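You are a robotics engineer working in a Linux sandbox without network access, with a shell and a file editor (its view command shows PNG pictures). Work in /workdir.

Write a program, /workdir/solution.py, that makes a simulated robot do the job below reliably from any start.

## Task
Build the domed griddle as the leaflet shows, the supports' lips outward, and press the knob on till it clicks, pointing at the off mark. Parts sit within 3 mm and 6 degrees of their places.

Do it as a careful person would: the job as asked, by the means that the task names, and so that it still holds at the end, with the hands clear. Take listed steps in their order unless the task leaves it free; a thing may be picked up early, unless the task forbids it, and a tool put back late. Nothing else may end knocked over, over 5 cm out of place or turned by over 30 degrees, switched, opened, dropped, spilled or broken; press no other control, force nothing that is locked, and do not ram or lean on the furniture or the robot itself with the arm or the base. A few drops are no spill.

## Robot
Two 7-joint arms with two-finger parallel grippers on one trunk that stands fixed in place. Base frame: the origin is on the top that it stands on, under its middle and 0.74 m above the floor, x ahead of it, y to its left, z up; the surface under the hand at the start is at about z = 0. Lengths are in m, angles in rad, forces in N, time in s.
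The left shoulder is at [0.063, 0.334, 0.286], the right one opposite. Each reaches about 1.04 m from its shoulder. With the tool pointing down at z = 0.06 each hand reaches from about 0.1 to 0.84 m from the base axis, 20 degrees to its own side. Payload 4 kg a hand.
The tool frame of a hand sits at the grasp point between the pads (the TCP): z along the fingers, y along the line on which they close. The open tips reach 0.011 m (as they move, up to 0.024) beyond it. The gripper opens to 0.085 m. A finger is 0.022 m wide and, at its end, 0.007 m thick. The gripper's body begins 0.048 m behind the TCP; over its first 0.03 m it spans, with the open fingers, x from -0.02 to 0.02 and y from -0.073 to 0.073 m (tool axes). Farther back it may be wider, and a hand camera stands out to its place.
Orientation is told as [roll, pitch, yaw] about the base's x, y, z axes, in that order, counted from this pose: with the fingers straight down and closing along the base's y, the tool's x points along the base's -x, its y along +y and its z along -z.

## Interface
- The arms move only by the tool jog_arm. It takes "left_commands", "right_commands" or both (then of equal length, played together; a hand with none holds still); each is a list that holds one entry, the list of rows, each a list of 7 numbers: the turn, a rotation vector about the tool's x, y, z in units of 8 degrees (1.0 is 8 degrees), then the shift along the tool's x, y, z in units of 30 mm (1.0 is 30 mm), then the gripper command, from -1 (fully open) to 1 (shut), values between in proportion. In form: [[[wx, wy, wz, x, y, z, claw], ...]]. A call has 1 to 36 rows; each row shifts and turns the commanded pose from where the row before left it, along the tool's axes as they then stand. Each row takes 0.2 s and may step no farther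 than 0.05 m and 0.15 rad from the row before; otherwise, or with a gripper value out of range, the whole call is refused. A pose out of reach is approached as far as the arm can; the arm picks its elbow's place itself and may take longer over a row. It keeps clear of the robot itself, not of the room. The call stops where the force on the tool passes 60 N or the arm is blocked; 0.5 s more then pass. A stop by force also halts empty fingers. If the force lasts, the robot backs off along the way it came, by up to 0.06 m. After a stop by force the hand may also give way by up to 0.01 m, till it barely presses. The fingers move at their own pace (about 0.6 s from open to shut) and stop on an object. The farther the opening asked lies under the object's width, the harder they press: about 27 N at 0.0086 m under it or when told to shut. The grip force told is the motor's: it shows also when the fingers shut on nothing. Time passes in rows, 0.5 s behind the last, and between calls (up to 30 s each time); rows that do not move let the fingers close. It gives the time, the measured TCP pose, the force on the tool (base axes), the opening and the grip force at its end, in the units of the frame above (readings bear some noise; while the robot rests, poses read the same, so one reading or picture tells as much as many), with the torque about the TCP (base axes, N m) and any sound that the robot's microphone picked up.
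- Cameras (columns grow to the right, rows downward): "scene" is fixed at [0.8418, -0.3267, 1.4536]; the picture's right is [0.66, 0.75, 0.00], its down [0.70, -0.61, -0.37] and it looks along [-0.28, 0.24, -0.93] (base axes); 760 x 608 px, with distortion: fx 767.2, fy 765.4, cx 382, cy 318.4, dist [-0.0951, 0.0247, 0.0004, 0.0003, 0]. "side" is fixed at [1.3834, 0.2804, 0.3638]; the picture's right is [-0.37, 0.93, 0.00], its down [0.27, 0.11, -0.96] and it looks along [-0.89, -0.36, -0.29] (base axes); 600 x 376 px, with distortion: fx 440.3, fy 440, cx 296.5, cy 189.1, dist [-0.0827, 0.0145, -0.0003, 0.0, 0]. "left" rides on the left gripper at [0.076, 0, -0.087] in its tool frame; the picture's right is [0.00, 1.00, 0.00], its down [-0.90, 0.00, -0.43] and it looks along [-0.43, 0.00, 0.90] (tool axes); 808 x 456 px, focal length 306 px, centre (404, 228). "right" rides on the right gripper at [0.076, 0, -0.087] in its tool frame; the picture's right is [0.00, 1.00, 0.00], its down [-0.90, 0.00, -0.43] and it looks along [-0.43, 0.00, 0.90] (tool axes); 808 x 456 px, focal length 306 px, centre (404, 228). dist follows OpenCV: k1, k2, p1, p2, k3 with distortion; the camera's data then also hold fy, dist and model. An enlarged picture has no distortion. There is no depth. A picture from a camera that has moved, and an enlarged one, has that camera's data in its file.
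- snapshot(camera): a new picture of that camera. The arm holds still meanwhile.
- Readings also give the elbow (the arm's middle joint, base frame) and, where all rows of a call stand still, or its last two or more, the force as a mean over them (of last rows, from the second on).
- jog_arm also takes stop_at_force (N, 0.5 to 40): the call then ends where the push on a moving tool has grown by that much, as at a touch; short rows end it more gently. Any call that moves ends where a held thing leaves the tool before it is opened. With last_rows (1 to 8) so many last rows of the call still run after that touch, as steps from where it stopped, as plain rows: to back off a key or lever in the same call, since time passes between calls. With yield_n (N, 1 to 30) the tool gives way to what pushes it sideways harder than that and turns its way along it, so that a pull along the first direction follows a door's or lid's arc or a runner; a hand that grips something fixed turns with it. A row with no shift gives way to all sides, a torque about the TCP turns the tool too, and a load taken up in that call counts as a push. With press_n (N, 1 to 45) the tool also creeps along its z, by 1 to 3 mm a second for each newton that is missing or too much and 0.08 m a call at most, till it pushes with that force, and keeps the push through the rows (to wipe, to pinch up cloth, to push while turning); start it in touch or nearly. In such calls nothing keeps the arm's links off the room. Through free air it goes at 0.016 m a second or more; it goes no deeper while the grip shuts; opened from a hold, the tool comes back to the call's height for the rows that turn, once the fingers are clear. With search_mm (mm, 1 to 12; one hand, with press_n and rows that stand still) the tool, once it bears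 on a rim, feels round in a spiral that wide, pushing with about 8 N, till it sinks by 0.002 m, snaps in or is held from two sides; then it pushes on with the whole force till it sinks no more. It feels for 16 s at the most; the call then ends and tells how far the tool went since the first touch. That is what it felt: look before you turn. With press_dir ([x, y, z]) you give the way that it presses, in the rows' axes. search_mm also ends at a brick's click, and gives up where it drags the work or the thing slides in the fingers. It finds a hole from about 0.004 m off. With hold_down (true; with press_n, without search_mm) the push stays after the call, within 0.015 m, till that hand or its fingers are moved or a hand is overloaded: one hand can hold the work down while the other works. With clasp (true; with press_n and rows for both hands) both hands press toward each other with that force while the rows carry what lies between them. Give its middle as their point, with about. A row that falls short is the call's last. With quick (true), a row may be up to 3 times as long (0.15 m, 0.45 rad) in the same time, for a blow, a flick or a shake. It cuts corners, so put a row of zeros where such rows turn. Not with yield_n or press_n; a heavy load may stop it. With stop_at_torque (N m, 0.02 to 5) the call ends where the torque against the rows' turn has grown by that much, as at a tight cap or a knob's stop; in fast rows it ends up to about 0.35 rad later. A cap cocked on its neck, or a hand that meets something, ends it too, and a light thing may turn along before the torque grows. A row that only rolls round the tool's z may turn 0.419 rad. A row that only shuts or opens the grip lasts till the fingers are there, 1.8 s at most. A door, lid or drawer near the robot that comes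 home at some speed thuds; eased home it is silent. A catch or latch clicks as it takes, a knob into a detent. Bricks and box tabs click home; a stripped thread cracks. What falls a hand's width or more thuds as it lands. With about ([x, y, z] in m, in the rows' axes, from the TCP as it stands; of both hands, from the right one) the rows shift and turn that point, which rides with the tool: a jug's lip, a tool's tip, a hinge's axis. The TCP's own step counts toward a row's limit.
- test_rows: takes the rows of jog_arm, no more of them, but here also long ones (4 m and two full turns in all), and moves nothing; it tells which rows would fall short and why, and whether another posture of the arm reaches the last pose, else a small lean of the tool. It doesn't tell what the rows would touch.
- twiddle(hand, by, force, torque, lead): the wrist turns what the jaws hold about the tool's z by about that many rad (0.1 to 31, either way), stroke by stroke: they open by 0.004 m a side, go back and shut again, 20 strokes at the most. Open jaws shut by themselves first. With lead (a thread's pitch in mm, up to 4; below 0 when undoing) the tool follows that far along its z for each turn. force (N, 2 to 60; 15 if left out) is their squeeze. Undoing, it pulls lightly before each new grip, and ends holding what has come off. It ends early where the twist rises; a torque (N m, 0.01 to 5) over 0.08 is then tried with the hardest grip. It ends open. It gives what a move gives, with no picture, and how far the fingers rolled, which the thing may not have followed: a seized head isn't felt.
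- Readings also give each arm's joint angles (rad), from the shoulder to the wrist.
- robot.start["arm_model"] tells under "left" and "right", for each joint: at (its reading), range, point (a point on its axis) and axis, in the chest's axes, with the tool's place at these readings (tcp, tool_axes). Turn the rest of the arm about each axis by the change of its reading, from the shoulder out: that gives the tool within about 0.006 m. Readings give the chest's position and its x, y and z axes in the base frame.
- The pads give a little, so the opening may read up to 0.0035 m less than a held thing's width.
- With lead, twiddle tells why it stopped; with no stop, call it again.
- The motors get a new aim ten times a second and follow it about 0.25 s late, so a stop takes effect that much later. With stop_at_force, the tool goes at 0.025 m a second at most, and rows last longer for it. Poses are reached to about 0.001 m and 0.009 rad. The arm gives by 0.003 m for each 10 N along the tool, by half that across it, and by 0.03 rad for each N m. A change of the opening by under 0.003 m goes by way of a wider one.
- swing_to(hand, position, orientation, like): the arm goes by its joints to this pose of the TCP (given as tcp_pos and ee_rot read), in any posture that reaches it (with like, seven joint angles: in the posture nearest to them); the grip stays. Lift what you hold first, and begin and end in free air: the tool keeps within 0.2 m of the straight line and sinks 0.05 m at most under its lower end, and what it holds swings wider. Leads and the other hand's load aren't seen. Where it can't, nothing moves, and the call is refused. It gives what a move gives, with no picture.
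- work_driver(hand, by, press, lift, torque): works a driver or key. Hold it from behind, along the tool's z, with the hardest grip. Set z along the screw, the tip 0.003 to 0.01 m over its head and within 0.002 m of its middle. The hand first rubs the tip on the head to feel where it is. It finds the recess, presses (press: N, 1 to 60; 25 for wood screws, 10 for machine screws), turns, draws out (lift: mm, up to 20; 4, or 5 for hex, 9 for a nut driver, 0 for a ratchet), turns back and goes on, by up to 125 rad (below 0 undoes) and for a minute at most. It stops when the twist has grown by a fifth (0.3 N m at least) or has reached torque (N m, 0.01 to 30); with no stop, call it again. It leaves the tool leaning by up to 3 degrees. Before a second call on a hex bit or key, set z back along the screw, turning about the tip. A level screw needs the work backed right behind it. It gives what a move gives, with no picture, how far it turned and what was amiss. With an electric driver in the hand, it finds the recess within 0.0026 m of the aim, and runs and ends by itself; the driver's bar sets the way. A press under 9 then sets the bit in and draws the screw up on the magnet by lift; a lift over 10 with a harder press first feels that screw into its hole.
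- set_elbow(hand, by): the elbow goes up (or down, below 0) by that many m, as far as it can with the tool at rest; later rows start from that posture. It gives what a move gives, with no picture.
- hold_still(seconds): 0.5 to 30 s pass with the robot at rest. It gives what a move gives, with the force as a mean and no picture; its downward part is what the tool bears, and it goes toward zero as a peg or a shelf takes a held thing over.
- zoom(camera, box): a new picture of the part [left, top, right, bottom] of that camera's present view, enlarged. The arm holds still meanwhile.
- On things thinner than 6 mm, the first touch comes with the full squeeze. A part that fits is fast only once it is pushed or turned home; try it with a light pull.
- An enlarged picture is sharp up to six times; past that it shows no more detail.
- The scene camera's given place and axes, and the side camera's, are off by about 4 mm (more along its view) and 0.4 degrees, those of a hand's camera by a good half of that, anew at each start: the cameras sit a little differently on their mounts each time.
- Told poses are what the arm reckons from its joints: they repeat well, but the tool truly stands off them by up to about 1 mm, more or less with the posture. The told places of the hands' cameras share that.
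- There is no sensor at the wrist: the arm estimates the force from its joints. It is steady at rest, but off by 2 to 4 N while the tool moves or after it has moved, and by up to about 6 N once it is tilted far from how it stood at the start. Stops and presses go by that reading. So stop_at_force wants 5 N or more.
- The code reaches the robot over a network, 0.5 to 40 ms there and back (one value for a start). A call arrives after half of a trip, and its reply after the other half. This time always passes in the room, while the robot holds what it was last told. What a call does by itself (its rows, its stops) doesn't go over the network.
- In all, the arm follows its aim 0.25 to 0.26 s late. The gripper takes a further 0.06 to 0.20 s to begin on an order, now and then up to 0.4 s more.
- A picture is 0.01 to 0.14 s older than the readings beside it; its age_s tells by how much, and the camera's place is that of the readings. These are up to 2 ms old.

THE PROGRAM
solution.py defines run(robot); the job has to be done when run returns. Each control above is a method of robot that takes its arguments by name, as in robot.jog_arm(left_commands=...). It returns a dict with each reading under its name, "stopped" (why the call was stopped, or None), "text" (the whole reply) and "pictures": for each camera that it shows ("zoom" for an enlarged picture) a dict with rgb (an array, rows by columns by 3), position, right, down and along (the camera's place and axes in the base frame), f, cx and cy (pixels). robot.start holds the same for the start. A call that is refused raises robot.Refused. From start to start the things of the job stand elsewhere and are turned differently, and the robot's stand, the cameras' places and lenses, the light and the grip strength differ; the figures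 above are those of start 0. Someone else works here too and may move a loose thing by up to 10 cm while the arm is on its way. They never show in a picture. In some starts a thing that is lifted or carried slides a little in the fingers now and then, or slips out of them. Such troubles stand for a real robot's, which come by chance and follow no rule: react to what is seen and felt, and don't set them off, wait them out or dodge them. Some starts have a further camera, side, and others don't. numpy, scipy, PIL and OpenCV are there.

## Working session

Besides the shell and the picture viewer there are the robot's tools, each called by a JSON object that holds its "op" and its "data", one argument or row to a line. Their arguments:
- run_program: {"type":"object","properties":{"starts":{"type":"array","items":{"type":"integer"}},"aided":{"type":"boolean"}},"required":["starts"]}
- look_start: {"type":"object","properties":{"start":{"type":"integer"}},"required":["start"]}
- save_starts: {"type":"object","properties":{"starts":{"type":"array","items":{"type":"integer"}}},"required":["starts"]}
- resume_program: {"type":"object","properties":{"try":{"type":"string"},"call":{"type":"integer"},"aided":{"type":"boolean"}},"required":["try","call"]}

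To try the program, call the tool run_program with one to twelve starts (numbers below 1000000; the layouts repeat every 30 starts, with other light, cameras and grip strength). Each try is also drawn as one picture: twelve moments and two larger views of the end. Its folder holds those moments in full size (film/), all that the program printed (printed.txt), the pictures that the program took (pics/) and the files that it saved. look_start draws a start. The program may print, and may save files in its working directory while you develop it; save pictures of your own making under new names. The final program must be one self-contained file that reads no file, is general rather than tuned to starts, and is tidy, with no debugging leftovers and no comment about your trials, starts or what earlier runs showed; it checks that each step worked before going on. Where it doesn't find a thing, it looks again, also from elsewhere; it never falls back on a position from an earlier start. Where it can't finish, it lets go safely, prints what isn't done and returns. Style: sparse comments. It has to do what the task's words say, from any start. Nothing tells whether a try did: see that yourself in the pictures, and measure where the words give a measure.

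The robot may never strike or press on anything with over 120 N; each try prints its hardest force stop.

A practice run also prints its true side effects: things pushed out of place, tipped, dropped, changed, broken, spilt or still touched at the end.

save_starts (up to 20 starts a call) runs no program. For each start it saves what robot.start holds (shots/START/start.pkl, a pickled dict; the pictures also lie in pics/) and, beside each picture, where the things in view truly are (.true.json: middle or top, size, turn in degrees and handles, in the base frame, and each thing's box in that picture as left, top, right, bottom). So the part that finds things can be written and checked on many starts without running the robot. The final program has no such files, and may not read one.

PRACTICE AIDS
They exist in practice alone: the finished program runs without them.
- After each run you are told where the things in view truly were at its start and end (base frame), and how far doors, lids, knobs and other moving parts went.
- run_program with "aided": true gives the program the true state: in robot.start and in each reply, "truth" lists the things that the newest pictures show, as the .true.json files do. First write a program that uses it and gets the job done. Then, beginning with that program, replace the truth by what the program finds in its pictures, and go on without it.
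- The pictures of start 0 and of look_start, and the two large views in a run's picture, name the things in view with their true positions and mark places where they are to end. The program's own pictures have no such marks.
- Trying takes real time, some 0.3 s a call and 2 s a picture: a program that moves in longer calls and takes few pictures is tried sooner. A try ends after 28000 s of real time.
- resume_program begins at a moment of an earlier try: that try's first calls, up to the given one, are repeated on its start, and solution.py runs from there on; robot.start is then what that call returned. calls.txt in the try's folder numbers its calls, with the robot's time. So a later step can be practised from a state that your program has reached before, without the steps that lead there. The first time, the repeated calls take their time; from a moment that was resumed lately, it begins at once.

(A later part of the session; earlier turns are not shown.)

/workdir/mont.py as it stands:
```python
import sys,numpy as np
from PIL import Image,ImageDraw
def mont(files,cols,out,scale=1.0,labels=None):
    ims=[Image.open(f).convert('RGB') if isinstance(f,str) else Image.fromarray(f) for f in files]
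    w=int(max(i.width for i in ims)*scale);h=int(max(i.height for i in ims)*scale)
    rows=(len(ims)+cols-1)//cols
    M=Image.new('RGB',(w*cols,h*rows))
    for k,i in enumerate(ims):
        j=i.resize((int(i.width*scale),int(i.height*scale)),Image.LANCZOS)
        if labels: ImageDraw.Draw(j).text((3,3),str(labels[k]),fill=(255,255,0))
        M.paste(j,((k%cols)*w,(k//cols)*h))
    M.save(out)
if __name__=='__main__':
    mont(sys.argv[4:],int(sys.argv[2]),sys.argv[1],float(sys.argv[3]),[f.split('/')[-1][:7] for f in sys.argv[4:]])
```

{"op": "run_program", "data": {
  "starts": [114,115,116,117,118,119,120,121,122,123,124,125]
}}

```text
start 114: the program ran to its end; ended at 405 s after 254 calls; force stops 0; side effects: none; picture: runs/027_start114/film.png
truly, at the start (base frame, m): griddle base middle [0.318, 0.141, 0.034], turned -133.0 degrees; burner body middle [0.073, 0.078, 0.016], turned -90.0 degrees; flame ring middle [0.055, -0.089, 0.011], turned -127.0 degrees; burner cap middle [0.207, -0.293, 0.009], turned 48.0 degrees; dome support middle [0.258, -0.074, 0.031], turned -135.0 degrees; dome support middle [0.315, -0.187, 0.026], turned 100.0 degrees; dome support middle [0.252, -0.187, 0.026], turned -95.0 degrees; griddle dome middle [0.558, 0.347, 0.028], turned -139.0 degrees; control knob middle [0.212, 0.024, 0.011], turned -127.0 degrees; leaflet middle [0.517, -0.028, 0.133], turned -135.0 degrees
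truly, at the end (base frame, m): griddle base middle [0.318, 0.141, 0.034], turned -133.0 degrees; burner body middle [0.329, 0.12, 0.04], turned -132.0 degrees; flame ring middle [0.334, 0.125, 0.059], turned -78.0 degrees; burner cap middle [0.334, 0.126, 0.072], turned 50.0 degrees; dome support middle [0.406, 0.06, 0.067], turned -43.0 degrees; dome support middle [0.356, 0.221, 0.067], turned 78.0 degrees; dome support middle [0.242, 0.097, 0.067], turned -162.0 degrees; griddle dome middle [0.335, 0.126, 0.11], turned -132.0 degrees; control knob middle [0.24, 0.213, 0.052], turned -131.0 degrees; leaflet middle [0.517, -0.028, 0.133], turned -135.0 degrees
The griddle is built.

start 115: the program ran to its end; ended at 412 s after 239 calls; force stops 0; side effects: none; picture: runs/027_start115/film.png
truly, at the start (base frame, m): griddle base middle [0.513, 0.031, 0.034], turned 92.0 degrees; burner body middle [0.245, 0.009, 0.016], turned -103.0 degrees; flame ring middle [0.066, -0.229, 0.011], turned -79.0 degrees; burner cap middle [0.372, -0.138, 0.009], turned 88.0 degrees; dome support middle [0.28, -0.185, 0.031], turned 180.0 degrees; dome support middle [0.307, -0.129, 0.026], turned 126.0 degrees; dome support middle [0.086, -0.145, 0.026], turned -107.0 degrees; griddle dome middle [0.851, 0.073, 0.028], turned -39.0 degrees; control knob middle [0.248, -0.083, 0.011], turned 177.0 degrees; leaflet middle [0.577, -0.328, 0.133], turned 177.0 degrees
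truly, at the end (base frame, m): griddle base middle [0.513, 0.031, 0.034], turned 92.0 degrees; burner body middle [0.49, 0.037, 0.04], turned 92.0 degrees; flame ring middle [0.49, 0.03, 0.059], turned 169.0 degrees; burner cap middle [0.49, 0.029, 0.072], turned 123.0 degrees; dome support middle [0.393, 0.026, 0.067], turned -177.0 degrees; dome support middle [0.536, 0.115, 0.067], turned 62.0 degrees; dome support middle [0.543, -0.052, 0.067], turned -57.0 degrees; griddle dome middle [0.491, 0.031, 0.11], turned -88.0 degrees; control knob middle [0.618, 0.035, 0.052], turned 92.0 degrees; leaflet middle [0.577, -0.328, 0.133], turned 177.0 degrees
The griddle is built.

start 116: the program ran to its end; ended at 431 s after 229 calls; force stops 0; side effects: none; picture: runs/027_start116/film.png
truly, at the start (base frame, m): griddle base middle [0.297, 0.178, 0.034], turned 89.0 degrees; burner body middle [0.224, -0.16, 0.016], turned 18.0 degrees; flame ring middle [0.507, -0.295, 0.011], turned -138.0 degrees; burner cap middle [0.331, -0.164, 0.009], turned -80.0 degrees; dome support middle [0.365, -0.098, 0.011], turned -151.0 degrees; dome support middle [0.538, -0.162, 0.026], turned -102.0 degrees; dome support middle [0.603, -0.186, 0.026], turned 61.0 degrees; griddle dome middle [0.289, 0.469, 0.028], turned 101.0 degrees; control knob middle [0.248, -0.056, 0.011], turned -55.0 degrees; leaflet middle [0.592, 0.098, 0.133], turned -95.0 degrees
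truly, at the end (base frame, m): griddle base middle [0.297, 0.178, 0.034], turned 89.0 degrees; burner body middle [0.275, 0.185, 0.04], turned 89.0 degrees; flame ring middle [0.274, 0.178, 0.059], turned -138.0 degrees; burner cap middle [0.274, 0.179, 0.072], turned 53.0 degrees; dome support middle [0.324, 0.261, 0.067], turned 58.0 degrees; dome support middle [0.322, 0.093, 0.067], turned -60.0 degrees; dome support middle [0.177, 0.18, 0.067], turned 179.0 degrees; griddle dome middle [0.274, 0.177, 0.11], turned 89.0 degrees; control knob middle [0.402, 0.176, 0.052], turned 89.0 degrees; leaflet middle [0.592, 0.098, 0.133], turned -95.0 degrees
Trouble: the body isn't gripped
Trouble: the body isn't where it was
The griddle is built.

start 117: the program ran to its end; ended at 490 s after 285 calls; force stops 0; side effects: none; picture: runs/027_start117/film.png
truly, at the start (base frame, m): griddle base middle [0.372, 0.183, 0.034], turned -118.0 degrees; burner body middle [0.592, -0.148, 0.016], turned 20.0 degrees; flame ring middle [0.104, -0.05, 0.011], turned 143.0 degrees; burner cap middle [0.411, -0.208, 0.009], turned -5.0 degrees; dome support middle [0.538, -0.038, 0.026], turned 41.0 degrees; dome support middle [0.515, -0.079, 0.026], turned 115.0 degrees; dome support middle [0.636, -0.084, 0.026], turned 108.0 degrees; griddle dome middle [0.346, 0.571, 0.028], turned -174.0 degrees; control knob middle [0.264, -0.022, 0.011], turned -52.0 degrees; leaflet middle [0.671, 0.21, 0.133], turned -89.0 degrees
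truly, at the end (base frame, m): griddle base middle [0.372, 0.183, 0.034], turned -118.0 degrees; burner body middle [0.389, 0.167, 0.04], turned -117.0 degrees; burner cap middle [0.392, 0.173, 0.072], turned -76.0 degrees; dome support middle [0.478, 0.127, 0.067], turned -28.0 degrees; dome support middle [0.388, 0.269, 0.067], turned 92.0 degrees; dome support middle [0.31, 0.12, 0.067], turned -147.0 degrees; griddle dome middle [0.392, 0.173, 0.11], turned -118.0 degrees; control knob middle [0.279, 0.232, 0.052], turned -119.0 degrees; leaflet middle [0.671, 0.21, 0.133], turned -89.0 degrees
Trouble: the cap slipped out of the fingers
Trouble: the cap isn't where it was
The griddle is built.

start 118: the program ran to its end; ended at 427 s after 244 calls; force stops 0; side effects: none; picture: runs/027_start118/film.png
truly, at the start (base frame, m): griddle base middle [0.287, 0.179, 0.034], turned 170.0 degrees; burner body middle [0.487, 0.117, 0.016], turned -114.0 degrees; flame ring middle [0.236, -0.255, 0.011], turned 56.0 degrees; burner cap middle [0.416, -0.357, 0.009], turned 93.0 degrees; dome support middle [0.485, -0.12, 0.031], turned -90.0 degrees; dome support middle [0.639, -0.124, 0.026], turned -24.0 degrees; dome support middle [0.703, -0.126, 0.026], turned -171.0 degrees; griddle dome middle [0.375, 0.497, 0.028], turned 18.0 degrees; control knob middle [0.354, -0.159, 0.011], turned 162.0 degrees; leaflet middle [0.662, 0.143, 0.133], turned -88.0 degrees
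truly, at the end (base frame, m): griddle base middle [0.287, 0.179, 0.034], turned 170.0 degrees; burner body middle [0.276, 0.158, 0.04], turned 170.0 degrees; flame ring middle [0.283, 0.157, 0.059], turned 17.0 degrees; burner cap middle [0.282, 0.156, 0.072], turned 174.0 degrees; dome support middle [0.375, 0.189, 0.067], turned 20.0 degrees; dome support middle [0.265, 0.061, 0.067], turned -100.0 degrees; dome support middle [0.21, 0.22, 0.067], turned 140.0 degrees; griddle dome middle [0.283, 0.156, 0.11], turned -10.0 degrees; control knob middle [0.306, 0.283, 0.052], turned 170.0 degrees; leaflet middle [0.662, 0.143, 0.133], turned -88.0 degrees
Trouble: the support isn't where it was
The griddle is built.

start 119: the program ran to its end; ended at 456 s after 275 calls; force stops 0; side effects: none; picture: runs/027_start119/film.png
truly, at the start (base frame, m): griddle base middle [0.407, -0.009, 0.034], turned -178.0 degrees; burner body middle [0.169, 0.029, 0.016], turned 112.0 degrees; flame ring middle [0.142, 0.146, 0.011], turned 151.0 degrees; burner cap middle [-0.005, -0.125, 0.009], turned 29.0 degrees; dome support middle [0.442, -0.201, 0.026], turned 161.0 degrees; dome support middle [0.278, -0.216, 0.026], turned -131.0 degrees; dome support middle [0.126, -0.281, 0.026], turned 67.0 degrees; griddle dome middle [0.773, 0.072, 0.028], turned 142.0 degrees; control knob middle [0.247, 0.027, 0.011], turned -158.0 degrees; leaflet middle [0.451, -0.366, 0.133], turned 178.0 degrees
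truly, at the end (base frame, m): griddle base middle [0.407, -0.009, 0.034], turned -178.0 degrees; burner body middle [0.402, -0.033, 0.04], turned -178.0 degrees; flame ring middle [0.409, -0.033, 0.059], turned 107.0 degrees; burner cap middle [0.41, -0.033, 0.072], turned 107.0 degrees; dome support middle [0.323, 0.013, 0.067], turned 152.0 degrees; dome support middle [0.491, 0.02, 0.067], turned 33.0 degrees; dome support middle [0.412, -0.128, 0.067], turned -88.0 degrees; griddle dome middle [0.408, -0.031, 0.11], turned 2.0 degrees; control knob middle [0.403, 0.096, 0.052], turned -177.0 degrees; leaflet middle [0.451, -0.366, 0.133], turned 178.0 degrees
Trouble: the support slipped out of the fingers
Trouble: the support isn't gripped
Trouble: the support isn't where it was
The griddle is built.

start 120: the program ran to its end; ended at 436 s after 250 calls; force stops 0; side effects: none; picture: runs/027_start120/film.png
truly, at the start (base frame, m): griddle base middle [0.495, -0.087, 0.034], turned -179.0 degrees; burner body middle [0.414, 0.129, 0.016], turned 19.0 degrees; flame ring middle [0.224, -0.322, 0.011], turned -129.0 degrees; burner cap middle [0.201, 0.029, 0.009], turned -97.0 degrees; dome support middle [0.269, -0.119, 0.007], turned -137.0 degrees; dome support middle [0.158, -0.147, 0.026], turned -177.0 degrees; dome support middle [0.048, -0.101, 0.026], turned 45.0 degrees; griddle dome middle [0.791, -0.035, 0.028], turned 54.0 degrees; control knob middle [0.285, -0.079, 0.011], turned -63.0 degrees; leaflet middle [0.542, -0.357, 0.133], turned 177.0 degrees
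truly, at the end (base frame, m): griddle base middle [0.495, -0.087, 0.034], turned -179.0 degrees; burner body middle [0.488, -0.11, 0.04], turned -180.0 degrees; flame ring middle [0.495, -0.11, 0.059], turned -143.0 degrees; burner cap middle [0.495, -0.109, 0.072], turned -125.0 degrees; dome support middle [0.498, -0.207, 0.067], turned -89.0 degrees; dome support middle [0.579, -0.06, 0.067], turned 32.0 degrees; dome support middle [0.411, -0.064, 0.067], turned 151.0 degrees; griddle dome middle [0.496, -0.109, 0.11], turned 1.0 degrees; control knob middle [0.493, 0.018, 0.052], turned -179.0 degrees; leaflet middle [0.542, -0.357, 0.133], turned 177.0 degrees
The griddle is built.

start 121: the program ran to its end; ended at 322 s after 201 calls; force stops 0; side effects: none; picture: runs/027_start121/film.png
truly, at the start (base frame, m): griddle base middle [0.347, 0.165, 0.034], turned -134.0 degrees; burner body middle [0.042, 0.109, 0.016], turned 19.0 degrees; flame ring middle [0.161, 0.018, 0.011], turned 3.0 degrees; burner cap middle [0.237, -0.217, 0.009], turned -94.0 degrees; dome support middle [0.252, -0.007, 0.026], turned -104.0 degrees; dome support middle [0.301, -0.119, 0.026], turned -10.0 degrees; dome support middle [0.173, -0.159, 0.031], turned -135.0 degrees; griddle dome middle [0.527, 0.424, 0.028], turned -83.0 degrees; control knob middle [0.082, -0.035, 0.011], turned 128.0 degrees; leaflet middle [0.556, -0.023, 0.133], turned -131.0 degrees
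truly, at the end (base frame, m): griddle base middle [0.347, 0.165, 0.034], turned -134.0 degrees; burner body middle [0.358, 0.145, 0.04], turned -133.0 degrees; flame ring middle [0.364, 0.15, 0.059], turned 34.0 degrees; burner cap middle [0.364, 0.15, 0.072], turned -92.0 degrees; dome support middle [0.434, 0.083, 0.067], turned -43.0 degrees; dome support middle [0.386, 0.244, 0.067], turned 76.0 degrees; dome support middle [0.27, 0.122, 0.067], turned -164.0 degrees; griddle dome middle [0.364, 0.15, 0.11], turned -133.0 degrees; control knob middle [0.27, 0.238, 0.052], turned -132.0 degrees; leaflet middle [0.556, -0.023, 0.133], turned -131.0 degrees
The griddle is built.

start 122: the program ran to its end; ended at 417 s after 251 calls; force stops 0; side effects: none; picture: runs/027_start122/film.png
truly, at the start (base frame, m): griddle base middle [0.281, 0.113, 0.034], turned -84.0 degrees; burner body middle [0.187, -0.151, 0.016], turned 99.0 degrees; flame ring middle [0.102, -0.117, 0.011], turned 175.0 degrees; burner cap middle [0.497, -0.299, 0.009], turned 27.0 degrees; dome support middle [0.357, -0.15, 0.026], turned -173.0 degrees; dome support middle [0.411, -0.048, 0.026], turned 101.0 degrees; dome support middle [0.434, -0.178, 0.026], turned 77.0 degrees; griddle dome middle [0.283, 0.458, 0.028], turned 20.0 degrees; control knob middle [0.26, -0.103, 0.011], turned -115.0 degrees; leaflet middle [0.571, 0.078, 0.133], turned -89.0 degrees
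truly, at the end (base frame, m): griddle base middle [0.281, 0.113, 0.034], turned -84.0 degrees; burner body middle [0.303, 0.108, 0.04], turned -85.0 degrees; burner cap middle [0.302, 0.115, 0.072], turned 92.0 degrees; dome support middle [0.246, 0.194, 0.067], turned 126.0 degrees; dome support middle [0.399, 0.125, 0.067], turned 6.0 degrees; dome support middle [0.263, 0.027, 0.067], turned -114.0 degrees; griddle dome middle [0.304, 0.114, 0.11], turned 96.0 degrees; control knob middle [0.176, 0.102, 0.052], turned -83.0 degrees; leaflet middle [0.571, 0.078, 0.133], turned -89.0 degrees
Trouble: the dome has moved
The griddle is built.

start 123: the program ran to its end; ended at 648 s after 351 calls; force stops 0; side effects: none; picture: runs/027_start123/film.png
truly, at the start (base frame, m): griddle base middle [0.39, 0.12, 0.034], turned -94.0 degrees; burner body middle [0.22, -0.096, 0.016], turned 167.0 degrees; flame ring middle [0.269, -0.206, 0.011], turned 115.0 degrees; burner cap middle [0.501, -0.363, 0.009], turned -54.0 degrees; dome support middle [0.485, -0.12, 0.031], turned -90.0 degrees; dome support middle [0.528, -0.175, 0.011], turned 1.0 degrees; dome support middle [0.436, -0.277, 0.011], turned -110.0 degrees; griddle dome middle [0.384, 0.473, 0.028], turned 108.0 degrees; control knob middle [0.417, -0.177, 0.011], turned 16.0 degrees; leaflet middle [0.657, 0.029, 0.133], turned -91.0 degrees
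truly, at the end (base frame, m): griddle base middle [0.39, 0.12, 0.034], turned -94.0 degrees; burner body middle [0.411, 0.111, 0.04], turned -94.0 degrees; flame ring middle [0.412, 0.119, 0.059], turned 125.0 degrees; burner cap middle [0.412, 0.119, 0.072], turned -44.0 degrees; dome support middle [0.358, 0.038, 0.067], turned -124.0 degrees; dome support middle [0.509, 0.112, 0.067], turned -4.0 degrees; dome support middle [0.369, 0.206, 0.067], turned 116.0 degrees; griddle dome middle [0.414, 0.121, 0.11], turned 86.0 degrees; control knob middle [0.285, 0.128, 0.052], turned -95.0 degrees; leaflet middle [0.658, 0.029, 0.133], turned -91.0 degrees
Trouble: the body slipped out of the fingers
Trouble: the body slipped out of the fingers
Trouble: the body doesn't go in
Trouble: the support slipped out of the fingers
Trouble: the support slipped out of the fingers
Trouble: the support slipped out of the fingers
The griddle is built.

start 124: the program ran to its end; ended at 763 s after 397 calls; force stops 0; side effects: none; picture: runs/027_start124/film.png
truly, at the start (base frame, m): griddle base middle [0.278, -0.248, 0.034], turned -93.0 degrees; burner body middle [0.105, -0.566, 0.016], turned 12.0 degrees; flame ring middle [0.312, -0.432, 0.011], turned 119.0 degrees; burner cap middle [0.253, -0.653, 0.009], turned -158.0 degrees; dome support middle [0.509, -0.431, 0.026], turned 148.0 degrees; dome support middle [0.338, -0.514, 0.026], turned -5.0 degrees; dome support middle [0.484, -0.56, 0.026], turned 138.0 degrees; griddle dome middle [0.21, 0.107, 0.028], turned -88.0 degrees; control knob middle [0.269, -0.509, 0.011], turned -67.0 degrees; leaflet middle [0.565, -0.135, 0.133], turned -92.0 degrees
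truly, at the end (base frame, m): griddle base middle [0.278, -0.248, 0.034], turned -93.0 degrees; burner body middle [0.301, -0.256, 0.04], turned -92.0 degrees; flame ring middle [0.301, -0.249, 0.059], turned 144.0 degrees; burner cap middle [0.301, -0.249, 0.072], turned -68.0 degrees; dome support middle [0.256, -0.163, 0.067], turned 117.0 degrees; dome support middle [0.397, -0.254, 0.067], turned -3.0 degrees; dome support middle [0.248, -0.331, 0.067], turned -122.0 degrees; griddle dome middle [0.3, -0.249, 0.11], turned -93.0 degrees; control knob middle [0.173, -0.243, 0.052], turned -93.0 degrees; leaflet middle [0.565, -0.135, 0.133], turned -92.0 degrees
Trouble: the body isn't where it was
Trouble: the body isn't where it was
Trouble: the body slipped out of the fingers
Trouble: the body doesn't go in
Trouble: the cap isn't gripped
Trouble: the cap isn't where it was
Trouble: the support slipped out of the fingers
Trouble: the support slipped out of the fingers
The griddle is built.

start 125: the program ran to its end; ended at 423 s after 246 calls; force stops 0; side effects: none; picture: runs/027_start125/film.png
truly, at the start (base frame, m): griddle base middle [0.431, -0.059, 0.034], turned -176.0 degrees; burner body middle [0.106, 0.105, 0.016], turned 120.0 degrees; flame ring middle [0.109, -0.047, 0.011], turned 101.0 degrees; burner cap middle [0.214, 0.019, 0.009], turned -150.0 degrees; dome support middle [0.257, -0.144, 0.026], turned -46.0 degrees; dome support middle [0.258, -0.27, 0.026], turned -153.0 degrees; dome support middle [0.154, -0.344, 0.026], turned 25.0 degrees; griddle dome middle [0.696, -0.006, 0.028], turned -92.0 degrees; control knob middle [0.186, -0.109, 0.011], turned -65.0 degrees; leaflet middle [0.553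, -0.367, 0.133], turned 180.0 degrees
truly, at the end (base frame, m): griddle base middle [0.431, -0.059, 0.034], turned -176.0 degrees; burner body middle [0.425, -0.082, 0.04], turned -175.0 degrees; flame ring middle [0.431, -0.082, 0.059], turned 147.0 degrees; burner cap middle [0.431, -0.082, 0.072], turned 147.0 degrees; dome support middle [0.512, -0.027, 0.067], turned 34.0 degrees; dome support middle [0.439, -0.178, 0.067], turned -85.0 degrees; dome support middle [0.345, -0.039, 0.067], turned 154.0 degrees; griddle dome middle [0.432, -0.081, 0.11], turned -176.0 degrees; control knob middle [0.423, 0.046, 0.052], turned -176.0 degrees; leaflet middle [0.553, -0.367, 0.133], turned 180.0 degrees
Trouble: the hand met something
Trouble: the cap isn't where it was
Trouble: the support isn't where it was
Trouble: the dome may not sit right
The griddle is built.
```

```bash
cd /workdir && cp solution.py /tmp/sol_027.py && cat endcheck.py && python3 endcheck.py <<'E'
114|318 141 -133|329 120 40 -132|334 125 59|334 126 72|406 60 67 -43|356 221 67 78|242 97 67 -162|335 126 110 -132|240 213 52 -131
115|513 31 92|490 37 40 92|490 30 59|490 29 72|393 26 67 -177|536 115 67 62|543 -52 67 -57|491 31 110 -88|618 35 52 92
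116|297 178 89|275 185 40 89|274 178 59|274 179 72|324 261 67 58|322 93 67 -60|177 180 67 179|274 177 110 89|402 176 52 89
117|372 183 -118|389 167 40 -117|392 173 59|392 173 72|478 127 67 -28|388 269 67 92|310 120 67 -147|392 173 110 -118|279 232 52 -119
118|287 179 170|276 158 40 170|283 157 59|282 156 72|375 189 67 20|265 61 67 -100|210 220 67 140|283 156 110 -10|306 283 52 170
119|407 -9 -178|402 -33 40 -178|409 -33 59|410 -33 72|323 13 67 152|491 20 67 33|412 -128 67 -88|408 -31 110 2|403 96 52 -177
120|495 -87 -179|488 -110 40 -180|495 -110 59|495 -109 72|498 -207 67 -89|579 -60 67 32|411 -64 67 151|496 -109 110 1|493 18 52 -179
121|347 165 -134|358 145 40 -133|364 150 59|364 150 72|434 83 67 -43|386 244 67 76|270 122 67 -164|364 150 110 -133|270 238 52 -132
122|281 113 -84|303 108 40 -85|302 115 59|302 115 72|246 194 67 126|399 125 67 6|263 27 67 -114|304 114 110 96|176 102 52 -83
123|390 120 -94|411 111 40 -94|412 119 59|412 119 72|358 38 67 -124|509 112 67 -4|369 206 67 116|414 121 110 86|285 128 52 -95
124|278 -248 -93|301 -256 40 -92|301 -249 59|301 -249 72|256 -163 67 117|397 -254 67 -3|248 -331 67 -122|300 -249 110 -93|173 -243 52 -93
125|431 -59 -176|425 -82 40 -175|431 -82 59|431 -82 72|512 -27 67 34|439 -178 67 -85|345 -39 67 154|432 -81 110 -176|423 46 52 -176
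E
python3 - <<'E'
from PIL import Image, ImageDraw
ims=[Image.open(f'/workdir/runs/027_start{s}/film.png').convert('RGB') for s in range(114,126)]
print(ims[0].size)
W,H=480,285
m=Image.new('RGB',(W*4,H*3))
for k,im in enumerate(ims):
    c=im.crop((640,610,im.size[0],990)).resize((W,H)); ImageDraw.Draw(c).text((4,H-14),str(114+k),fill=(255,255,0)); m.paste(c,(k%4*W,k//4*H))
m.save('/tmp/m.png')
E
ls runs/027_start117 runs/027_start117/film
```

```text
import sys, numpy as np
# rows: start | base x y yaw | body x y z yaw | ring x y z | cap x y z | 3 x support x y z yaw | dome x y z yaw | knob x y z yaw
def R(a): a=np.radians(a); return np.array([[np.cos(a),-np.sin(a)],[np.sin(a),np.cos(a)]])
def w(a,p=360): return abs((a+p/2)%p-p/2)
for l in sys.stdin:
    if not l.strip(): continue
    P=[np.array(x.split(),float) for x in l.split('|')]; n=int(P[0][0]); b=P[1]; yaw=b[2]
    def off(p,xy,z): return np.linalg.norm(np.r_[p[:2]-b[:2]-R(yaw)@np.array(xy)*1e3, p[2]-z])
    out=[('body',off(P[2],(0.0069,0.0225),40),w(P[2][3]-yaw)),('ring',off(P[3],(0,0.0225),59),0),('cap',off(P[4],(0,0.0225),72),0)]
    used=set()
    for s in P[5:8]:
        d,a=min((off(s,np.array((0,0.0225))+R(a)@(0.0975,0),67),a) for a in (90,210,330)); used.add(a); out.append(('sup',d,w(s[3]-yaw-a)))
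    out+=[('dome',off(P[8],(0,0.0225),110),w(P[8][3]-yaw,180)),('knob',off(P[9],(0,-0.106),52),w(P[9][3]-yaw))]
    ok=len(used)==3 and all(d<=3 and a<=6 for _,d,a in out)
    print(n,'OK ' if ok else 'BAD',' '.join(f'{k} {d:.1f}/{a:.0f}' for k,d,a in out))
114 OK  body 1.0/1 ring 0.8/0 cap 0.6/0 sup 0.9/0 sup 0.5/1 sup 0.8/1 dome 0.6/1 knob 0.6/2
115 OK  body 0.3/0 ring 0.6/0 cap 1.3/0 sup 0.8/1 sup 1.3/0 sup 0.9/1 dome 0.9/0 knob 1.0/0
116 OK  body 0.5/0 ring 0.6/0 cap 0.8/0 sup 1.2/1 sup 0.3/1 sup 0.1/0 dome 1.5/0 knob 1.0/0
117 OK  body 0.8/1 ring 0.6/0 cap 0.6/0 sup 0.3/0 sup 1.0/0 sup 1.1/1 dome 0.6/0 knob 1.0/1
118 OK  body 0.3/0 ring 0.2/0 cap 1.4/0 sup 1.2/0 sup 1.2/0 sup 1.7/0 dome 0.8/0 knob 0.7/0
119 OK  body 1.7/0 ring 1.9/0 cap 2.7/0 sup 1.8/0 sup 0.6/1 sup 1.2/0 dome 0.5/0 knob 1.0/1
120 OK  body 0.6/1 ring 0.6/0 cap 0.6/0 sup 0.9/0 sup 0.7/1 sup 2.0/0 dome 0.8/0 knob 1.0/0
121 OK  body 0.7/1 ring 1.0/0 cap 1.0/0 sup 1.5/1 sup 0.8/0 sup 0.7/0 dome 1.0/1 knob 1.0/2
122 OK  body 1.2/1 ring 1.4/0 cap 1.4/0 sup 0.2/0 sup 1.4/0 sup 1.0/0 dome 1.5/0 knob 0.4/1
123 BAD body 1.1/0 ring 0.7/0 cap 0.7/0 sup 0.4/0 sup 0.8/0 sup 0.7/0 dome 3.0/0 knob 1.0/1
124 OK  body 0.9/1 ring 0.6/0 cap 0.6/0 sup 0.7/0 sup 0.9/0 sup 0.6/1 dome 0.5/0 knob 1.0/0
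125 OK  body 0.7/1 ring 1.7/0 cap 1.7/0 sup 1.4/0 sup 0.8/1 sup 0.3/0 dome 0.7/0 knob 1.0/0
(1280, 1000)
runs/027_start117:
calls.txt
film
film.png
pics
printed.txt
solution.py

runs/027_start117/film:
00_0s.png
01_25s.png
02_55s.png
03_86s.png
04_112s.png
05_142s.png
06_177s.png
07_217s.png
08_265s.png
09_330s.png
10_414s.png
11_490s.png
```

View /tmp/m.png

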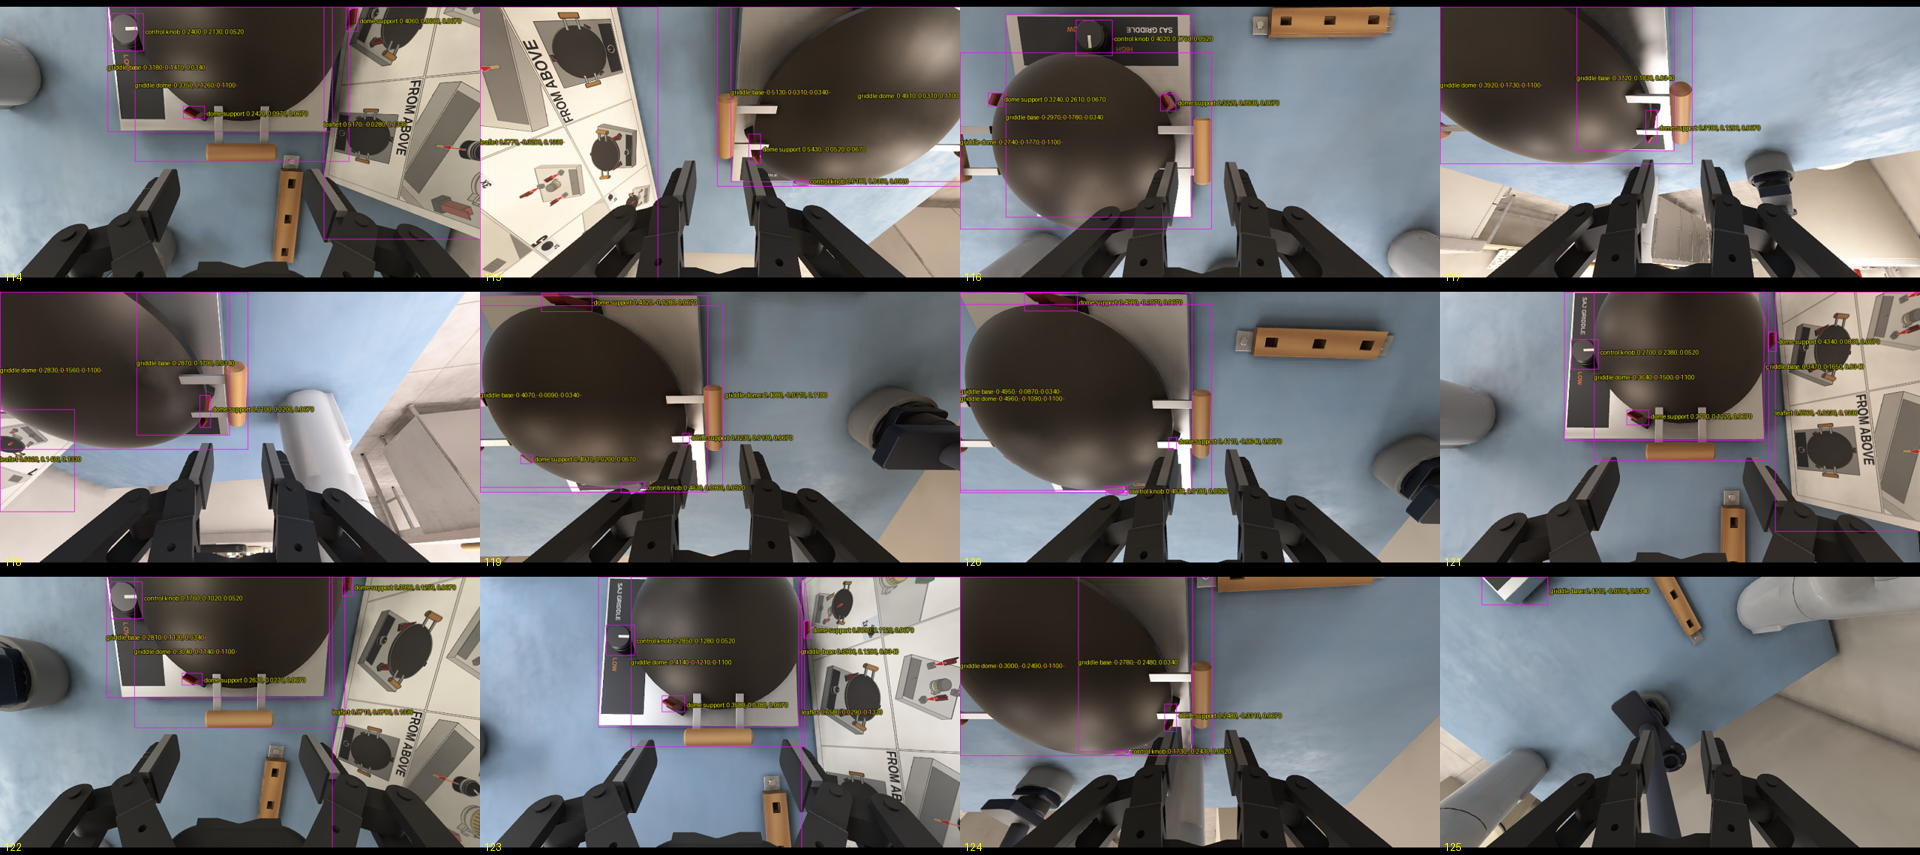

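```bash
cd /workdir && cat harness.py | head -60; cat byc.py; tail -32 runs/027_start123/calls.txt | cut -c1-220; ls runs/027_start123/pics | tail -24
```

```text
"""Kinematic stand-in: perfect perception, checks planning only.  usage: harness.py drop_probability seed [starts]"""
from dev import *
import time, os, traceback
from multiprocessing import Pool
G=load(); globals().update(G)
np.set_printoptions(precision=2,suppress=True,linewidth=170)
def layout(s):
    f=f'/tmp/lay{s}.pkl'
    if not os.path.exists(f):
        import fake
        r=fake.room_of(s); pickle.dump((r.table,[(t.kind,t.pose) for t in r.things[3:]]),open(f,'wb'))
    return pickle.load(open(f,'rb'))
def where(): return '/'.join([f.name for f in traceback.extract_stack() if 'm_job' in f.filename][-2:])
class Bot:
    class Refused(Exception): pass
    def __init__(s,n):
        s.start=start(n); d=s.start; s.q={h:np.array(d[h+'_joint angles']) for h in HANDS}; s.gap=dict.fromkeys(HANDS,0.085); s.width={}; s.time=0; s.notes=[]; s.swings=0; s.top=0
        s.arms={h:Arm(d['arm_model'][h],d['chest position']) for h in HANDS}; s.start=s.read(dict(d))
    def read(s,r):
        for h in HANDS:
            T=s.arms[h].tool(s.q[h]); r.update({h+'_joint angles':s.q[h],h+'_tcp_pos':T[:3,3],h+'_ee_rot':Rotation.from_matrix(T[:3,:3]@TOOL_DOWN).as_euler('xyz'),h+'_finger_gap':s.gap[h]})
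        r.update(stopped=None,heard='snap',text=''); return r
    def swing_to(s,hand,like,**k):
        s.time+=np.abs(s.q[hand]-like).max()/0.35+0.75; s.q[hand]=np.array(like); s.swings+=1
        if s.job.rig.held[hand]: s.top=max(s.top,k['position'][2])
        return s.read({})
    def test_rows(s,**k): return dict(text='')
    def jog_arm(s,**k):
        touch=None
        for h in HANDS:
            if h+'_commands' in k:
                T=s.arms[h].tool(s.q[h]); rows=np.array(k[h+'_commands'][0])
                if k.get('stop_at_force') and s.job.rig.held[h] and len(rows)>4 and len(rows)<36: rows=rows[:-3]
                for r in rows:
                    assert np.linalg.norm(r[3:6])*0.03<=0.05 and np.radians(8*np.linalg.norm(r[:3]))<=0.15
                    T=T@frame(r[3:6]*0.03,turn(np.radians(8*r[:3]))); q,ok=s.arms[h].solve(s.q[h][None],T[None],4); s.q[h]=q[0]
                    if not ok[0]: s.notes.append(f'short@{len(s.job.story)}'+where())
                if k.get('stop_at_force') and s.job.rig.held[h]: touch='touch'
                s.gap[h]=s.width[h] if rows[-1,6]==1 else (1-rows[-1,6])*0.0425; s.time+=0.2*len(rows)+0.7
        r=s.read({}); r['stopped']=touch; s.job.rig.state=r
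        H=s.job.rig.held; s.job.rig.held=dict.fromkeys(HANDS); sp=spacing(s.job.room.balls('left'),s.job.room.balls('right'))[0]; s.job.rig.held=H
        if sp<0.025: s.notes.append(f'arms{sp:.3f}@{len(s.job.story)}'+where())
        return r
def dropped(room,kind,near,rng):
    for _ in range(200):
        at=near*[1,1,0]+np.r_[rng.normal(0,0.06,2),0]; base=room.one('base')
        if base.distance(at+0.02*Z)<-0.005: at[2]=PLATE
        rolls=ROLLS[kind]; T=rests(kind,at,rolls[rng.integers(len(rolls))],7); T=T[rng.integers(len(T))]
        if kind!='support': T=T@frame(yaw=rng.uniform(0,2*PI))
        P=apply(T,SHAPES[kind].points)
        if P[:,2].min()>at[2]-0.001 and room.inland(at)>0.03 and all(t.distance(P).min()>(-0.0005 if t is base and at[2] else 0.002) for t in room.things): return T
class Fake(Job):
    def survey(s):
        s.room.table,things=layout(s.n); s.room.things+=[Thing(*t) for t in things]; s.room.set_walls()
    def spot(s,v): pass
    def look_round(s,*a): pass
    def calibrate(s,hand):
        if hand in s.rig.fixes: return
        V=[]
        for o in circle(0.04,PLATE,3): s.visit(apply(s.room.one('base').pose,o),0.27,[hand],V); V.append(s.rig.snapshot(hand))
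import glob,sys
from mont import mont
def pics(run):
    fs=[f for f in sorted(glob.glob(f'runs/{run}/pics/*.png')) if not f.split('/')[-1].startswith('000')]
    cs=[int(l.split()[0]) for l in open(f'runs/{run}/calls.txt') if l.split()[3] in('snapshot','zoom')]
    assert len(fs)==len(cs),(len(fs),len(cs)); return dict(zip(cs,fs))
def show(items,cols=4,scale=0.5,out='/tmp/m.png'):
    fs,lab=[],[]
    for run,calls in items:
        P=pics(run)
        for c in calls:
            if c in P: fs.append(P[c]); lab.append(f'{run} c{c}')
    mont(fs,cols,out,scale,lab)
320 597.5 s snapshot
321 597.7 s zoom
322 598.0 s zoom
323 598.2 s zoom
324 598.4 s zoom
325 598.7 s zoom
326 601.9 s swing_to
327 602.0 s snapshot
328 605.3 s jog_arm
329 609.4 s swing_to
330 620.9 s swing_to
331 620.9 s snapshot
332 621.0 s snapshot
333 622.8 s jog_arm
334 627.7 s jog_arm
335 629.4 s jog_arm
336 629.4 s test_rows
337 635.2 s jog_arm
338 635.2 s snapshot
339 635.3 s snapshot
340 637.6 s test_rows
341 639.0 s jog_arm
342 639.0 s snapshot
343 639.1 s snapshot
344 641.4 s test_rows
345 642.5 s jog_arm
346 642.5 s test_rows
347 644.9 s jog_arm
348 645.9 s jog_arm
349 647.8 s jog_arm
350 647.8 s snapshot
351 647.9 s snapshot
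364_zoom.json
364_zoom.png
365_zoom.json
365_zoom.png
366_zoom.json
366_zoom.png
368_left.json
368_left.png
373_left.json
373_left.png
374_right.json
374_right.png
380_left.json
380_left.png
381_right.json
381_right.png
385_left.json
385_left.png
386_right.json
386_right.png
393_left.json
393_left.png
394_right.json
394_right.png
```

```bash
cd /workdir && cat src/c_models.py src/i_dome.py; sed -n '/^def fit_edges/,$p' src/d_view.py
```

```text
# ---------------------------------------------------------------- the things, in metres

PLATE = 0.04
PLATE_HALF = np.array([0.115, 0.1375])
BURNER = np.array([0.0, 0.0225, 0.0])
STEM = np.array([0.0, -0.106, 0.0])
SOCKETS = [frame(BURNER, yaw=a) @ frame(0.0975 * X) for a in np.radians([90, 210, 330])]
TABLE_HALF = np.array([0.6, 0.425])
HANDLE = np.array([0.13, 0.0, 0.022])


def base_shape():
    solids = [corners([-0.115, 0.115], [-0.1375, 0.1375], [0.01, PLATE]),
              disc(0.003, PLATE, PLATE + 0.023, count=16) + BURNER + 0.035 * X,
              disc(0.003, PLATE, PLATE + 0.015, 0.0009, 16) + STEM]
    paint = PLATE + 0.0003
    marks = [circle(0.0157, PLATE) + BURNER, rectangle([-0.1002, 0.1002], [-0.135, -0.077], paint),
             np.array([[0, -0.0888, paint], [0.0042, -0.0786, paint], [-0.0042, -0.0786, paint]])]
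    for T in SOCKETS:
        solids.append(apply(T, corners([-0.0139, 0.0139], [-0.012, 0.012], [PLATE, PLATE + 0.0116])))
        marks.append(apply(T, rectangle([-0.0075, 0.0075], [-0.0055, 0.0055], PLATE + 0.0116)))
    return Shape(solids, [(m, Z) for m in marks], 0.0015)


def dome_shape():
    ball = (0.1**2 + 0.045**2) / 0.09
    rings = [circle(r, 0.055 - ball + np.sqrt(ball**2 - r**2), 48) for r in np.linspace(0.1, 0.01, 6)]
    solids = [np.vstack([circle(0.1, 0, 48)] + rings)]
    for side in (1, -1):
        solids.append(disc(0.009, -0.034, 0.034, 0.002, 20)[:, [0, 2, 1]] + HANDLE * [side, 1, 1])
        solids += [corners([side * 0.085, side * 0.13], [y * 0.018, y * 0.026], [0.0215, 0.0235]) for y in (1, -1)]
    return Shape(solids, spacing=0.003)


def leaflet_shape():
    slope = frame((0, -0.0965, 0.003), turn(np.radians(59.8) * X))
    board = apply(slope, corners([-0.21, 0.21], [0, 0.303], [-0.002, 0]))
    strut = apply(slope, rectangle([-0.18, 0.18], [0.01, 0.29], -0.003))
    panels = [rectangle([-0.2015, 0.2015], [0.009, 0.272], 0), rectangle([-0.067, 0.067], [0.009, 0.272], 0),
              rectangle([-0.2015, 0.2015], [0.097, 0.184], 0)]
    return Shape([board, corners([-0.21, 0.21], [-0.092, 0.097], [0, 0.003]), np.vstack([strut, strut * [1, 1, 0]])],
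                 [(apply(slope, panel), slope[:3, 2]) for panel in panels], 0.005)


FORK = [corners([0.025, 0.0397], [s * 0.0042, s * 0.0076], [0.016, 0.024]) for s in (1, -1)]
POINTER = rectangle([-0.0017, 0.0017], [0.001, 0.0145], 0.0214)
LIP = np.vstack([corners([0.0042, 0.0109], [-0.0066, 0.0066], [0.0407]),
                 corners([0.0087, 0.0109], [-0.0066, 0.0066], [0.0517])])
RACK_HOLES = [frame((x, 0, 0.005)) for x in (-0.06, 0, 0.06)]

SHAPES = {
    "base": base_shape(),
    "body": Shape([disc(0.015, 0, 0.017, 0.0008), disc(0.0259, 0.016, 0.022, 0.0008),
                   disc(0.0259, 0.022, 0.032, 0.0008)] + FORK,
                  [(circle(0.0192, 0.032, 36), Z), (circle(0.011, 0, 36), -Z)], 0.0015),
    "ring": Shape([disc(0.0177, 0, 0.01, 0.0008), disc(0.0277, 0.009, 0.022, 0.0005)],
                  [(circle(0.0153, 0.022, 36), Z), (circle(0.0153, 0, 36), -Z)], 0.0015),
    "cap": Shape([disc(0.014, 0, 0.01, 0.001), disc(0.0278, 0.008, 0.017, 0.0018)], spacing=0.0015),
    "knob": Shape([disc(0.0165, 0, 0.0143, 0.0005), disc(0.0165, 0.0143, 0.021, 0.002)],
                  [(POINTER, Z), (circle(0.0038, 0, 16), -Z)], 0.0015),
    "support": Shape([corners([-0.0068, 0.0068], [-0.0046, 0.0046], [0, 0.011]),
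                      corners([-0.0109, 0.0109], [-0.0066, 0.0066], [0.011, 0.0407]), LIP]),
    "dome": dome_shape(),
    "rack": Shape([corners([-0.08, 0.08], [-0.016, 0.016], [0, 0.016])],
                  [(apply(T, rectangle([-0.0075, 0.0075], [-0.0055, 0.0055], 0.011)), Z) for T in RACK_HOLES], 0.003),
    "leaflet": leaflet_shape(),
    "trunk": Shape([disc(0.052, 0, 0.08, count=12), corners([-0.125, 0.082], [-0.032, 0.032], [0.065, 0.13]),
                    np.vstack([circle(0.024, 0.1, 8) + 0.01 * X, circle(0.024, 0.9, 8) - 0.232 * X]),
                    corners([-0.3, -0.09], [-0.06, 0.06], [0.75, 0.95])], spacing=1),
    "column": Shape([disc(0.056, 0, 0.33, count=12)], spacing=1),
}
# The rim of the lip's narrow top shows only as an outline.
SHAPES["support"].sharp &= SHAPES["support"].points[:, 2] < 0.0515

# Where each part ends, on the base; the supports have a socket each.
SEATS = {
    "body": [frame(BURNER + 0.024 * Z)],
    "ring": [frame(BURNER + 0.048 * Z)],
    "cap": [frame(BURNER + 0.0635 * Z)],
    "support": [raised(T, 0.041) for T in SOCKETS],
    "knob": [frame(STEM + 0.041 * Z)],
    "dome": [frame(BURNER + 0.0817 * Z)],
}
ROUND = ("ring", "cap")


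def tip_of(gap):
    """How far the finger tips reach past the TCP; they swing out as the gripper shuts."""
    return 0.0572 * np.sqrt(1 - (gap / 0.1143 - 0.094) ** 2) - 0.0324


def hand_balls(gap):
    """Centres (tool frame) and radii of balls that cover the hand."""
    tip, half = tip_of(gap), gap / 2
    across, along = (-0.0095, -0.005, 0, 0.005, 0.0095), tip - np.array([0.0015, 0.007, 0.014, 0.023, 0.033])
    finger = [(*p, 0.0015) for p in corners(across, [half + 0.0015], along)]
    finger += [(*p, 0.0015) for p in corners(across[::2], [half + 0.006], along[:1])]
    finger += [(*p, 0.004) for p in corners([-0.0065, 0, 0.0065], [half + 0.0095], along[1:] - 0.003)]
    finger += [(0, half + 0.014, tip - 0.053, 0.016), (0, 0.03 + 0.6 * half, -0.06, 0.019),
               (0, 0.042 + 0.3 * half, -0.08, 0.019), (0, 0.017, -0.068, 0.021), (0.058, 0.02, -0.155, 0.03)]
    rest = [(0, 0, -0.1, 0.042), (0, 0, -0.135, 0.043), (-0.042, 0, -0.1, 0.026), (0.081, 0, -0.098, 0.025),
            (0.055, 0, -0.11, 0.015)]
    balls = np.vstack([finger, np.array(finger) * [1, -1, 1, 1], rest])
    return balls[:, :3], balls[:, 3]


def hand_outline(gap):
    """The parts of the hand that its own camera sees."""
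    tip, half = tip_of(gap), gap / 2
    finger = [corners([-0.0125, 0.0125], [half - 0.0005, half + 0.016], [tip + 0.0015, tip - 0.04]),
              np.vstack([corners([-0.016, 0.016], [half - 0.003, half + 0.033], [tip - 0.04]),
                         corners([-0.021, 0.021], [0.002, 0.075], [-0.075])])]
    palm = corners([-0.021, 0.021], [-0.035, 0.035], [-0.046, -0.08])
    return finger + [f * [1, -1, 1] for f in finger] + [palm]


# ---------------------------------------------------------------- gripping the dome

CARRY = 0.115


def handle_grips(side):
    """Poses of the tool on one handle, pinching its ends or its middle, each with the opening to come with."""
    found = []
    for yaw, tilt in itertools.product(range(0, 360, 90), range(-60, 61, 15)):
        axes = turn(Z * np.radians(yaw)) @ turn(Y * np.radians(tilt)) @ TOOL_DOWN
        width, opening = (0.018, 0.032) if yaw % 180 else (0.068, 0.085)
        tool = frame(HANDLE * [side, 1, 1] + (0.011 - tip_of(width)) * axes[:, 2], axes)
        centres, radii = hand_balls(opening)
        if (SHAPES["dome"].distance(apply(tool, centres)) - radii).min() > 0.003:
            found.append(Plan(tool=tool, width=width, opening=opening, cost=np.radians(tilt) ** 2))
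    return found


def follow(room, hand, dome, side, path):
    """The ways, the best first, in which this hand can hold that handle along the dome's path."""
    arm, options = room.arms[hand], handle_grips(side)
    tools = np.array([grip.tool for grip in options])
    near, far = backed_off(path[0] @ tools, path[0][2, 3] + 0.12)
    stages = np.array([far, near, *(T @ tools for T in path), *backed_off(path[-1] @ tools, path[-1][2, 3] + 0.1)])
    spare = np.array([room.hand_leeway(stages[:, k], grip.opening, [dome]).min() for k, grip in enumerate(options)])
    q, index = arm.postures(far)
    track, strain, leeway = [], 0, spare[index]
    for T in stages if len(q) else ():
        q, reached = arm.solve(q, T[index], 4)
        track.append(q)
        strain = np.maximum(strain, arm.strain(q))
        leeway = np.minimum(leeway, room.link_leeway(hand, q) * (reached & (q[:, 3] > 0.3) & (arm.slack(q) > 0.12)))
    ways = [options[i].dearer(strain[k] + 3 / leeway[k], track=np.array(track)[:, k])
            for k, i in enumerate(index) if leeway[k] > 1]
    return sorted(ways, key=lambda way: way.cost)


def plan_carry(room, dome, start, goals):
    """The best pair of grips for carrying the dome from start to one of the goals, or None."""
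    best, lowest = None, apply(start, dome.shape.vertices)[:, 2].min()
    height = start[2, 3] + max(CARRY - lowest, 0.04)
    for goal, side in itertools.product(goals, (1, -1)):
        lifted, above = raised(start, height - start[2, 3]), raised(goal, height - goal[2, 3])
        aloft = np.array([lifted] + line(lifted, above, 0.05, 0.2))
        path = [start, *line(start, lifted)[:-1], *aloft, goal]
        if room.leeway(apply_each(aloft, dome.shape.points[::8]), 0.005, [dome]).min() < 1:
            continue
        lefts = follow(room, "left", dome, side, path)[:40]
        rights = follow(room, "right", dome, -side, path)[:40] if lefts else []
        for hand, way in [("left", way) for way in lefts] + [("right", way) for way in rights]:
            way.balls = room.balls(hand, way.track[::2], way.opening)
        for left, right in sorted(itertools.product(lefts, rights), key=lambda pair: pair[0].cost + pair[1].cost)[:300]:
            cost = left.cost + right.cost + 0.2 * apart(start, goal)[1]
            if best and cost > best.cost:
                break
            room_between = spacing(left.balls, right.balls).min()
            cost += 25 * max(0, 0.1 - room_between)
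            if room_between > 0.04 and (not best or cost < best.cost):
                best = Plan(grips={"left": left, "right": right}, path=[lifted, above], goal=goal, cost=cost)
    return best


def plan_drag(room, dome, goals):
    """How one hand can slide the dome to where two can carry it from, or None."""
    shoulders = np.array([room.arms[hand].shoulder for hand in HANDS])

    def stretch(T):
        handles = apply(T, [HANDLE, HANDLE * [-1, 1, 1]])
        return min(np.linalg.norm(h - shoulders, axis=1).max() for h in (handles, handles[::-1]))

    steps, yaws = np.linspace(-0.2, 0.2, 11), np.radians(range(-90, 91, 15))
    places = [shifted(dome.pose @ frame(yaw=yaw), by) for by in corners(steps, steps, [0]) for yaw in yaws]
    places.sort(key=lambda T: max(stretch(T), 0.7) + np.dot(apart(T, dome.pose), (0.25, 0.02))
                + 0.03 * min(apart(T, goal)[1] for goal in goals))
    tried = []
    for T in places:
        path = [dome.pose] + line(dome.pose, T, 0.03, 0.15)
        if len(tried) > 15 or room.inland(T[:3, 3]) < 0.11 or any(np.dot(apart(T, U), (1, 0.15)) < 0.07 for U in tried):
            continue
        leeway = room.leeway(apply_each(raised(np.array(path), 0.012), dome.shape.points[::4]), 0.004, [dome])
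        if leeway.min() < min(leeway[0], 4):
            continue
        tried.append(T)
        if plan_carry(room, dome, T, goals):
            ways = [(way.cost + 2 * (way.width < 0.03), hand, way)
                    for hand in HANDS for side in (1, -1) for way in follow(room, hand, dome, side, path)]
            if ways:
                cost, hand, way = min(ways, key=lambda w: w[0])
                return Plan(grips={hand: way}, path=[raised(dome.pose, 0.003), raised(T, 0.003)], goal=T, cost=cost)
    return None


def fit_edges(shape, views, poses, spread, reaches):
    """Finds the numbers x, each expected within its spread, that lay the shape's edges on the pictures'.

    poses(x) gives the shape's pose for each view. Returns x and the share of the edges that were matched.
    """
    spread = np.asarray(spread, float)
    x, share = np.zeros(len(spread)), 0.0
    for reach in reaches:
        matches = []
        for view, T in zip(views, poses(x)):
            points, pixels, normals = edge_samples(shape, T, view)
            scale = view.scale(apply(T, shape.middle))
            within = max(reach * scale, 2.0)
            offset, strength = nearest_edges(view, pixels, normals, within) if len(points) else ([], [])
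            matches.append((points, normals, (pixels * normals).sum(1) + offset, strength, within, scale))
        strength = np.concatenate([m[3] for m in matches])
        if len(strength) < 25:
            return x, 0.0
        within = np.concatenate([np.full(len(m[0]), m[4]) for m in matches])
        near = np.concatenate([np.full(len(m[0]), max(0.0005 * m[5], 0.8)) for m in matches])

        def misses(y):
            return np.concatenate([(v.project(apply(T, m[0])) * m[1]).sum(1) - m[2]
                                   for v, T, m in zip(views, poses(y), matches)])

        miss = misses(x)
        slopes = np.array([misses(x + d) - miss for d in np.diag(spread) * 1e-3]).T * 1e3
        change = np.zeros(len(x))
        for soft in (0.8, 0.5, 0.3, 0.2, 0.2):
            weight = strength / (1 + ((miss + slopes @ change) / (soft * within)) ** 2) ** 2 / (4 * within) ** 2
            weighted = slopes.T * weight * 8
            change = -np.linalg.solve(weighted @ slopes + np.eye(len(x)), weighted @ miss + x / spread)
        x = x + change * spread
        share = float(np.mean(strength * (np.abs(miss + slopes @ change) < near)))
    return x, share


COARSE = (0.005, 0.004, 0.003, 0.002, 0.0013, 0.0008, 0.0006)
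FINE = COARSE[3:]
ROUGH = (0.012, 0.008, 0.005, 0.003)


def fit_pose(shape, T, views, spread, reaches=COARSE):
    """Refines T by shifts and turns along the base's axes (spread: six numbers) about the shape's middle."""
    pivot = frame(apply(T, shape.middle))
    local = inv(pivot) @ T
    x, share = fit_edges(shape, views, lambda y: [pivot @ nudge(y) @ local] * len(views), spread, reaches)
    return pivot @ nudge(x) @ local, share


def fit_round(shape, T, views, spread, step):
    """The best of several fits that begin a step off T, shifted or turned."""
    starts = [shifted(T @ frame(yaw=side * step / shape.radius), by)
              for side in (0, 1, -1) for by in (0, *circle(step, 0, 4 if side else 6))]
    return max((fit_pose(shape, U, views, spread, ROUGH[1:] + FINE) for U in starts), key=lambda fit: fit[1])
```

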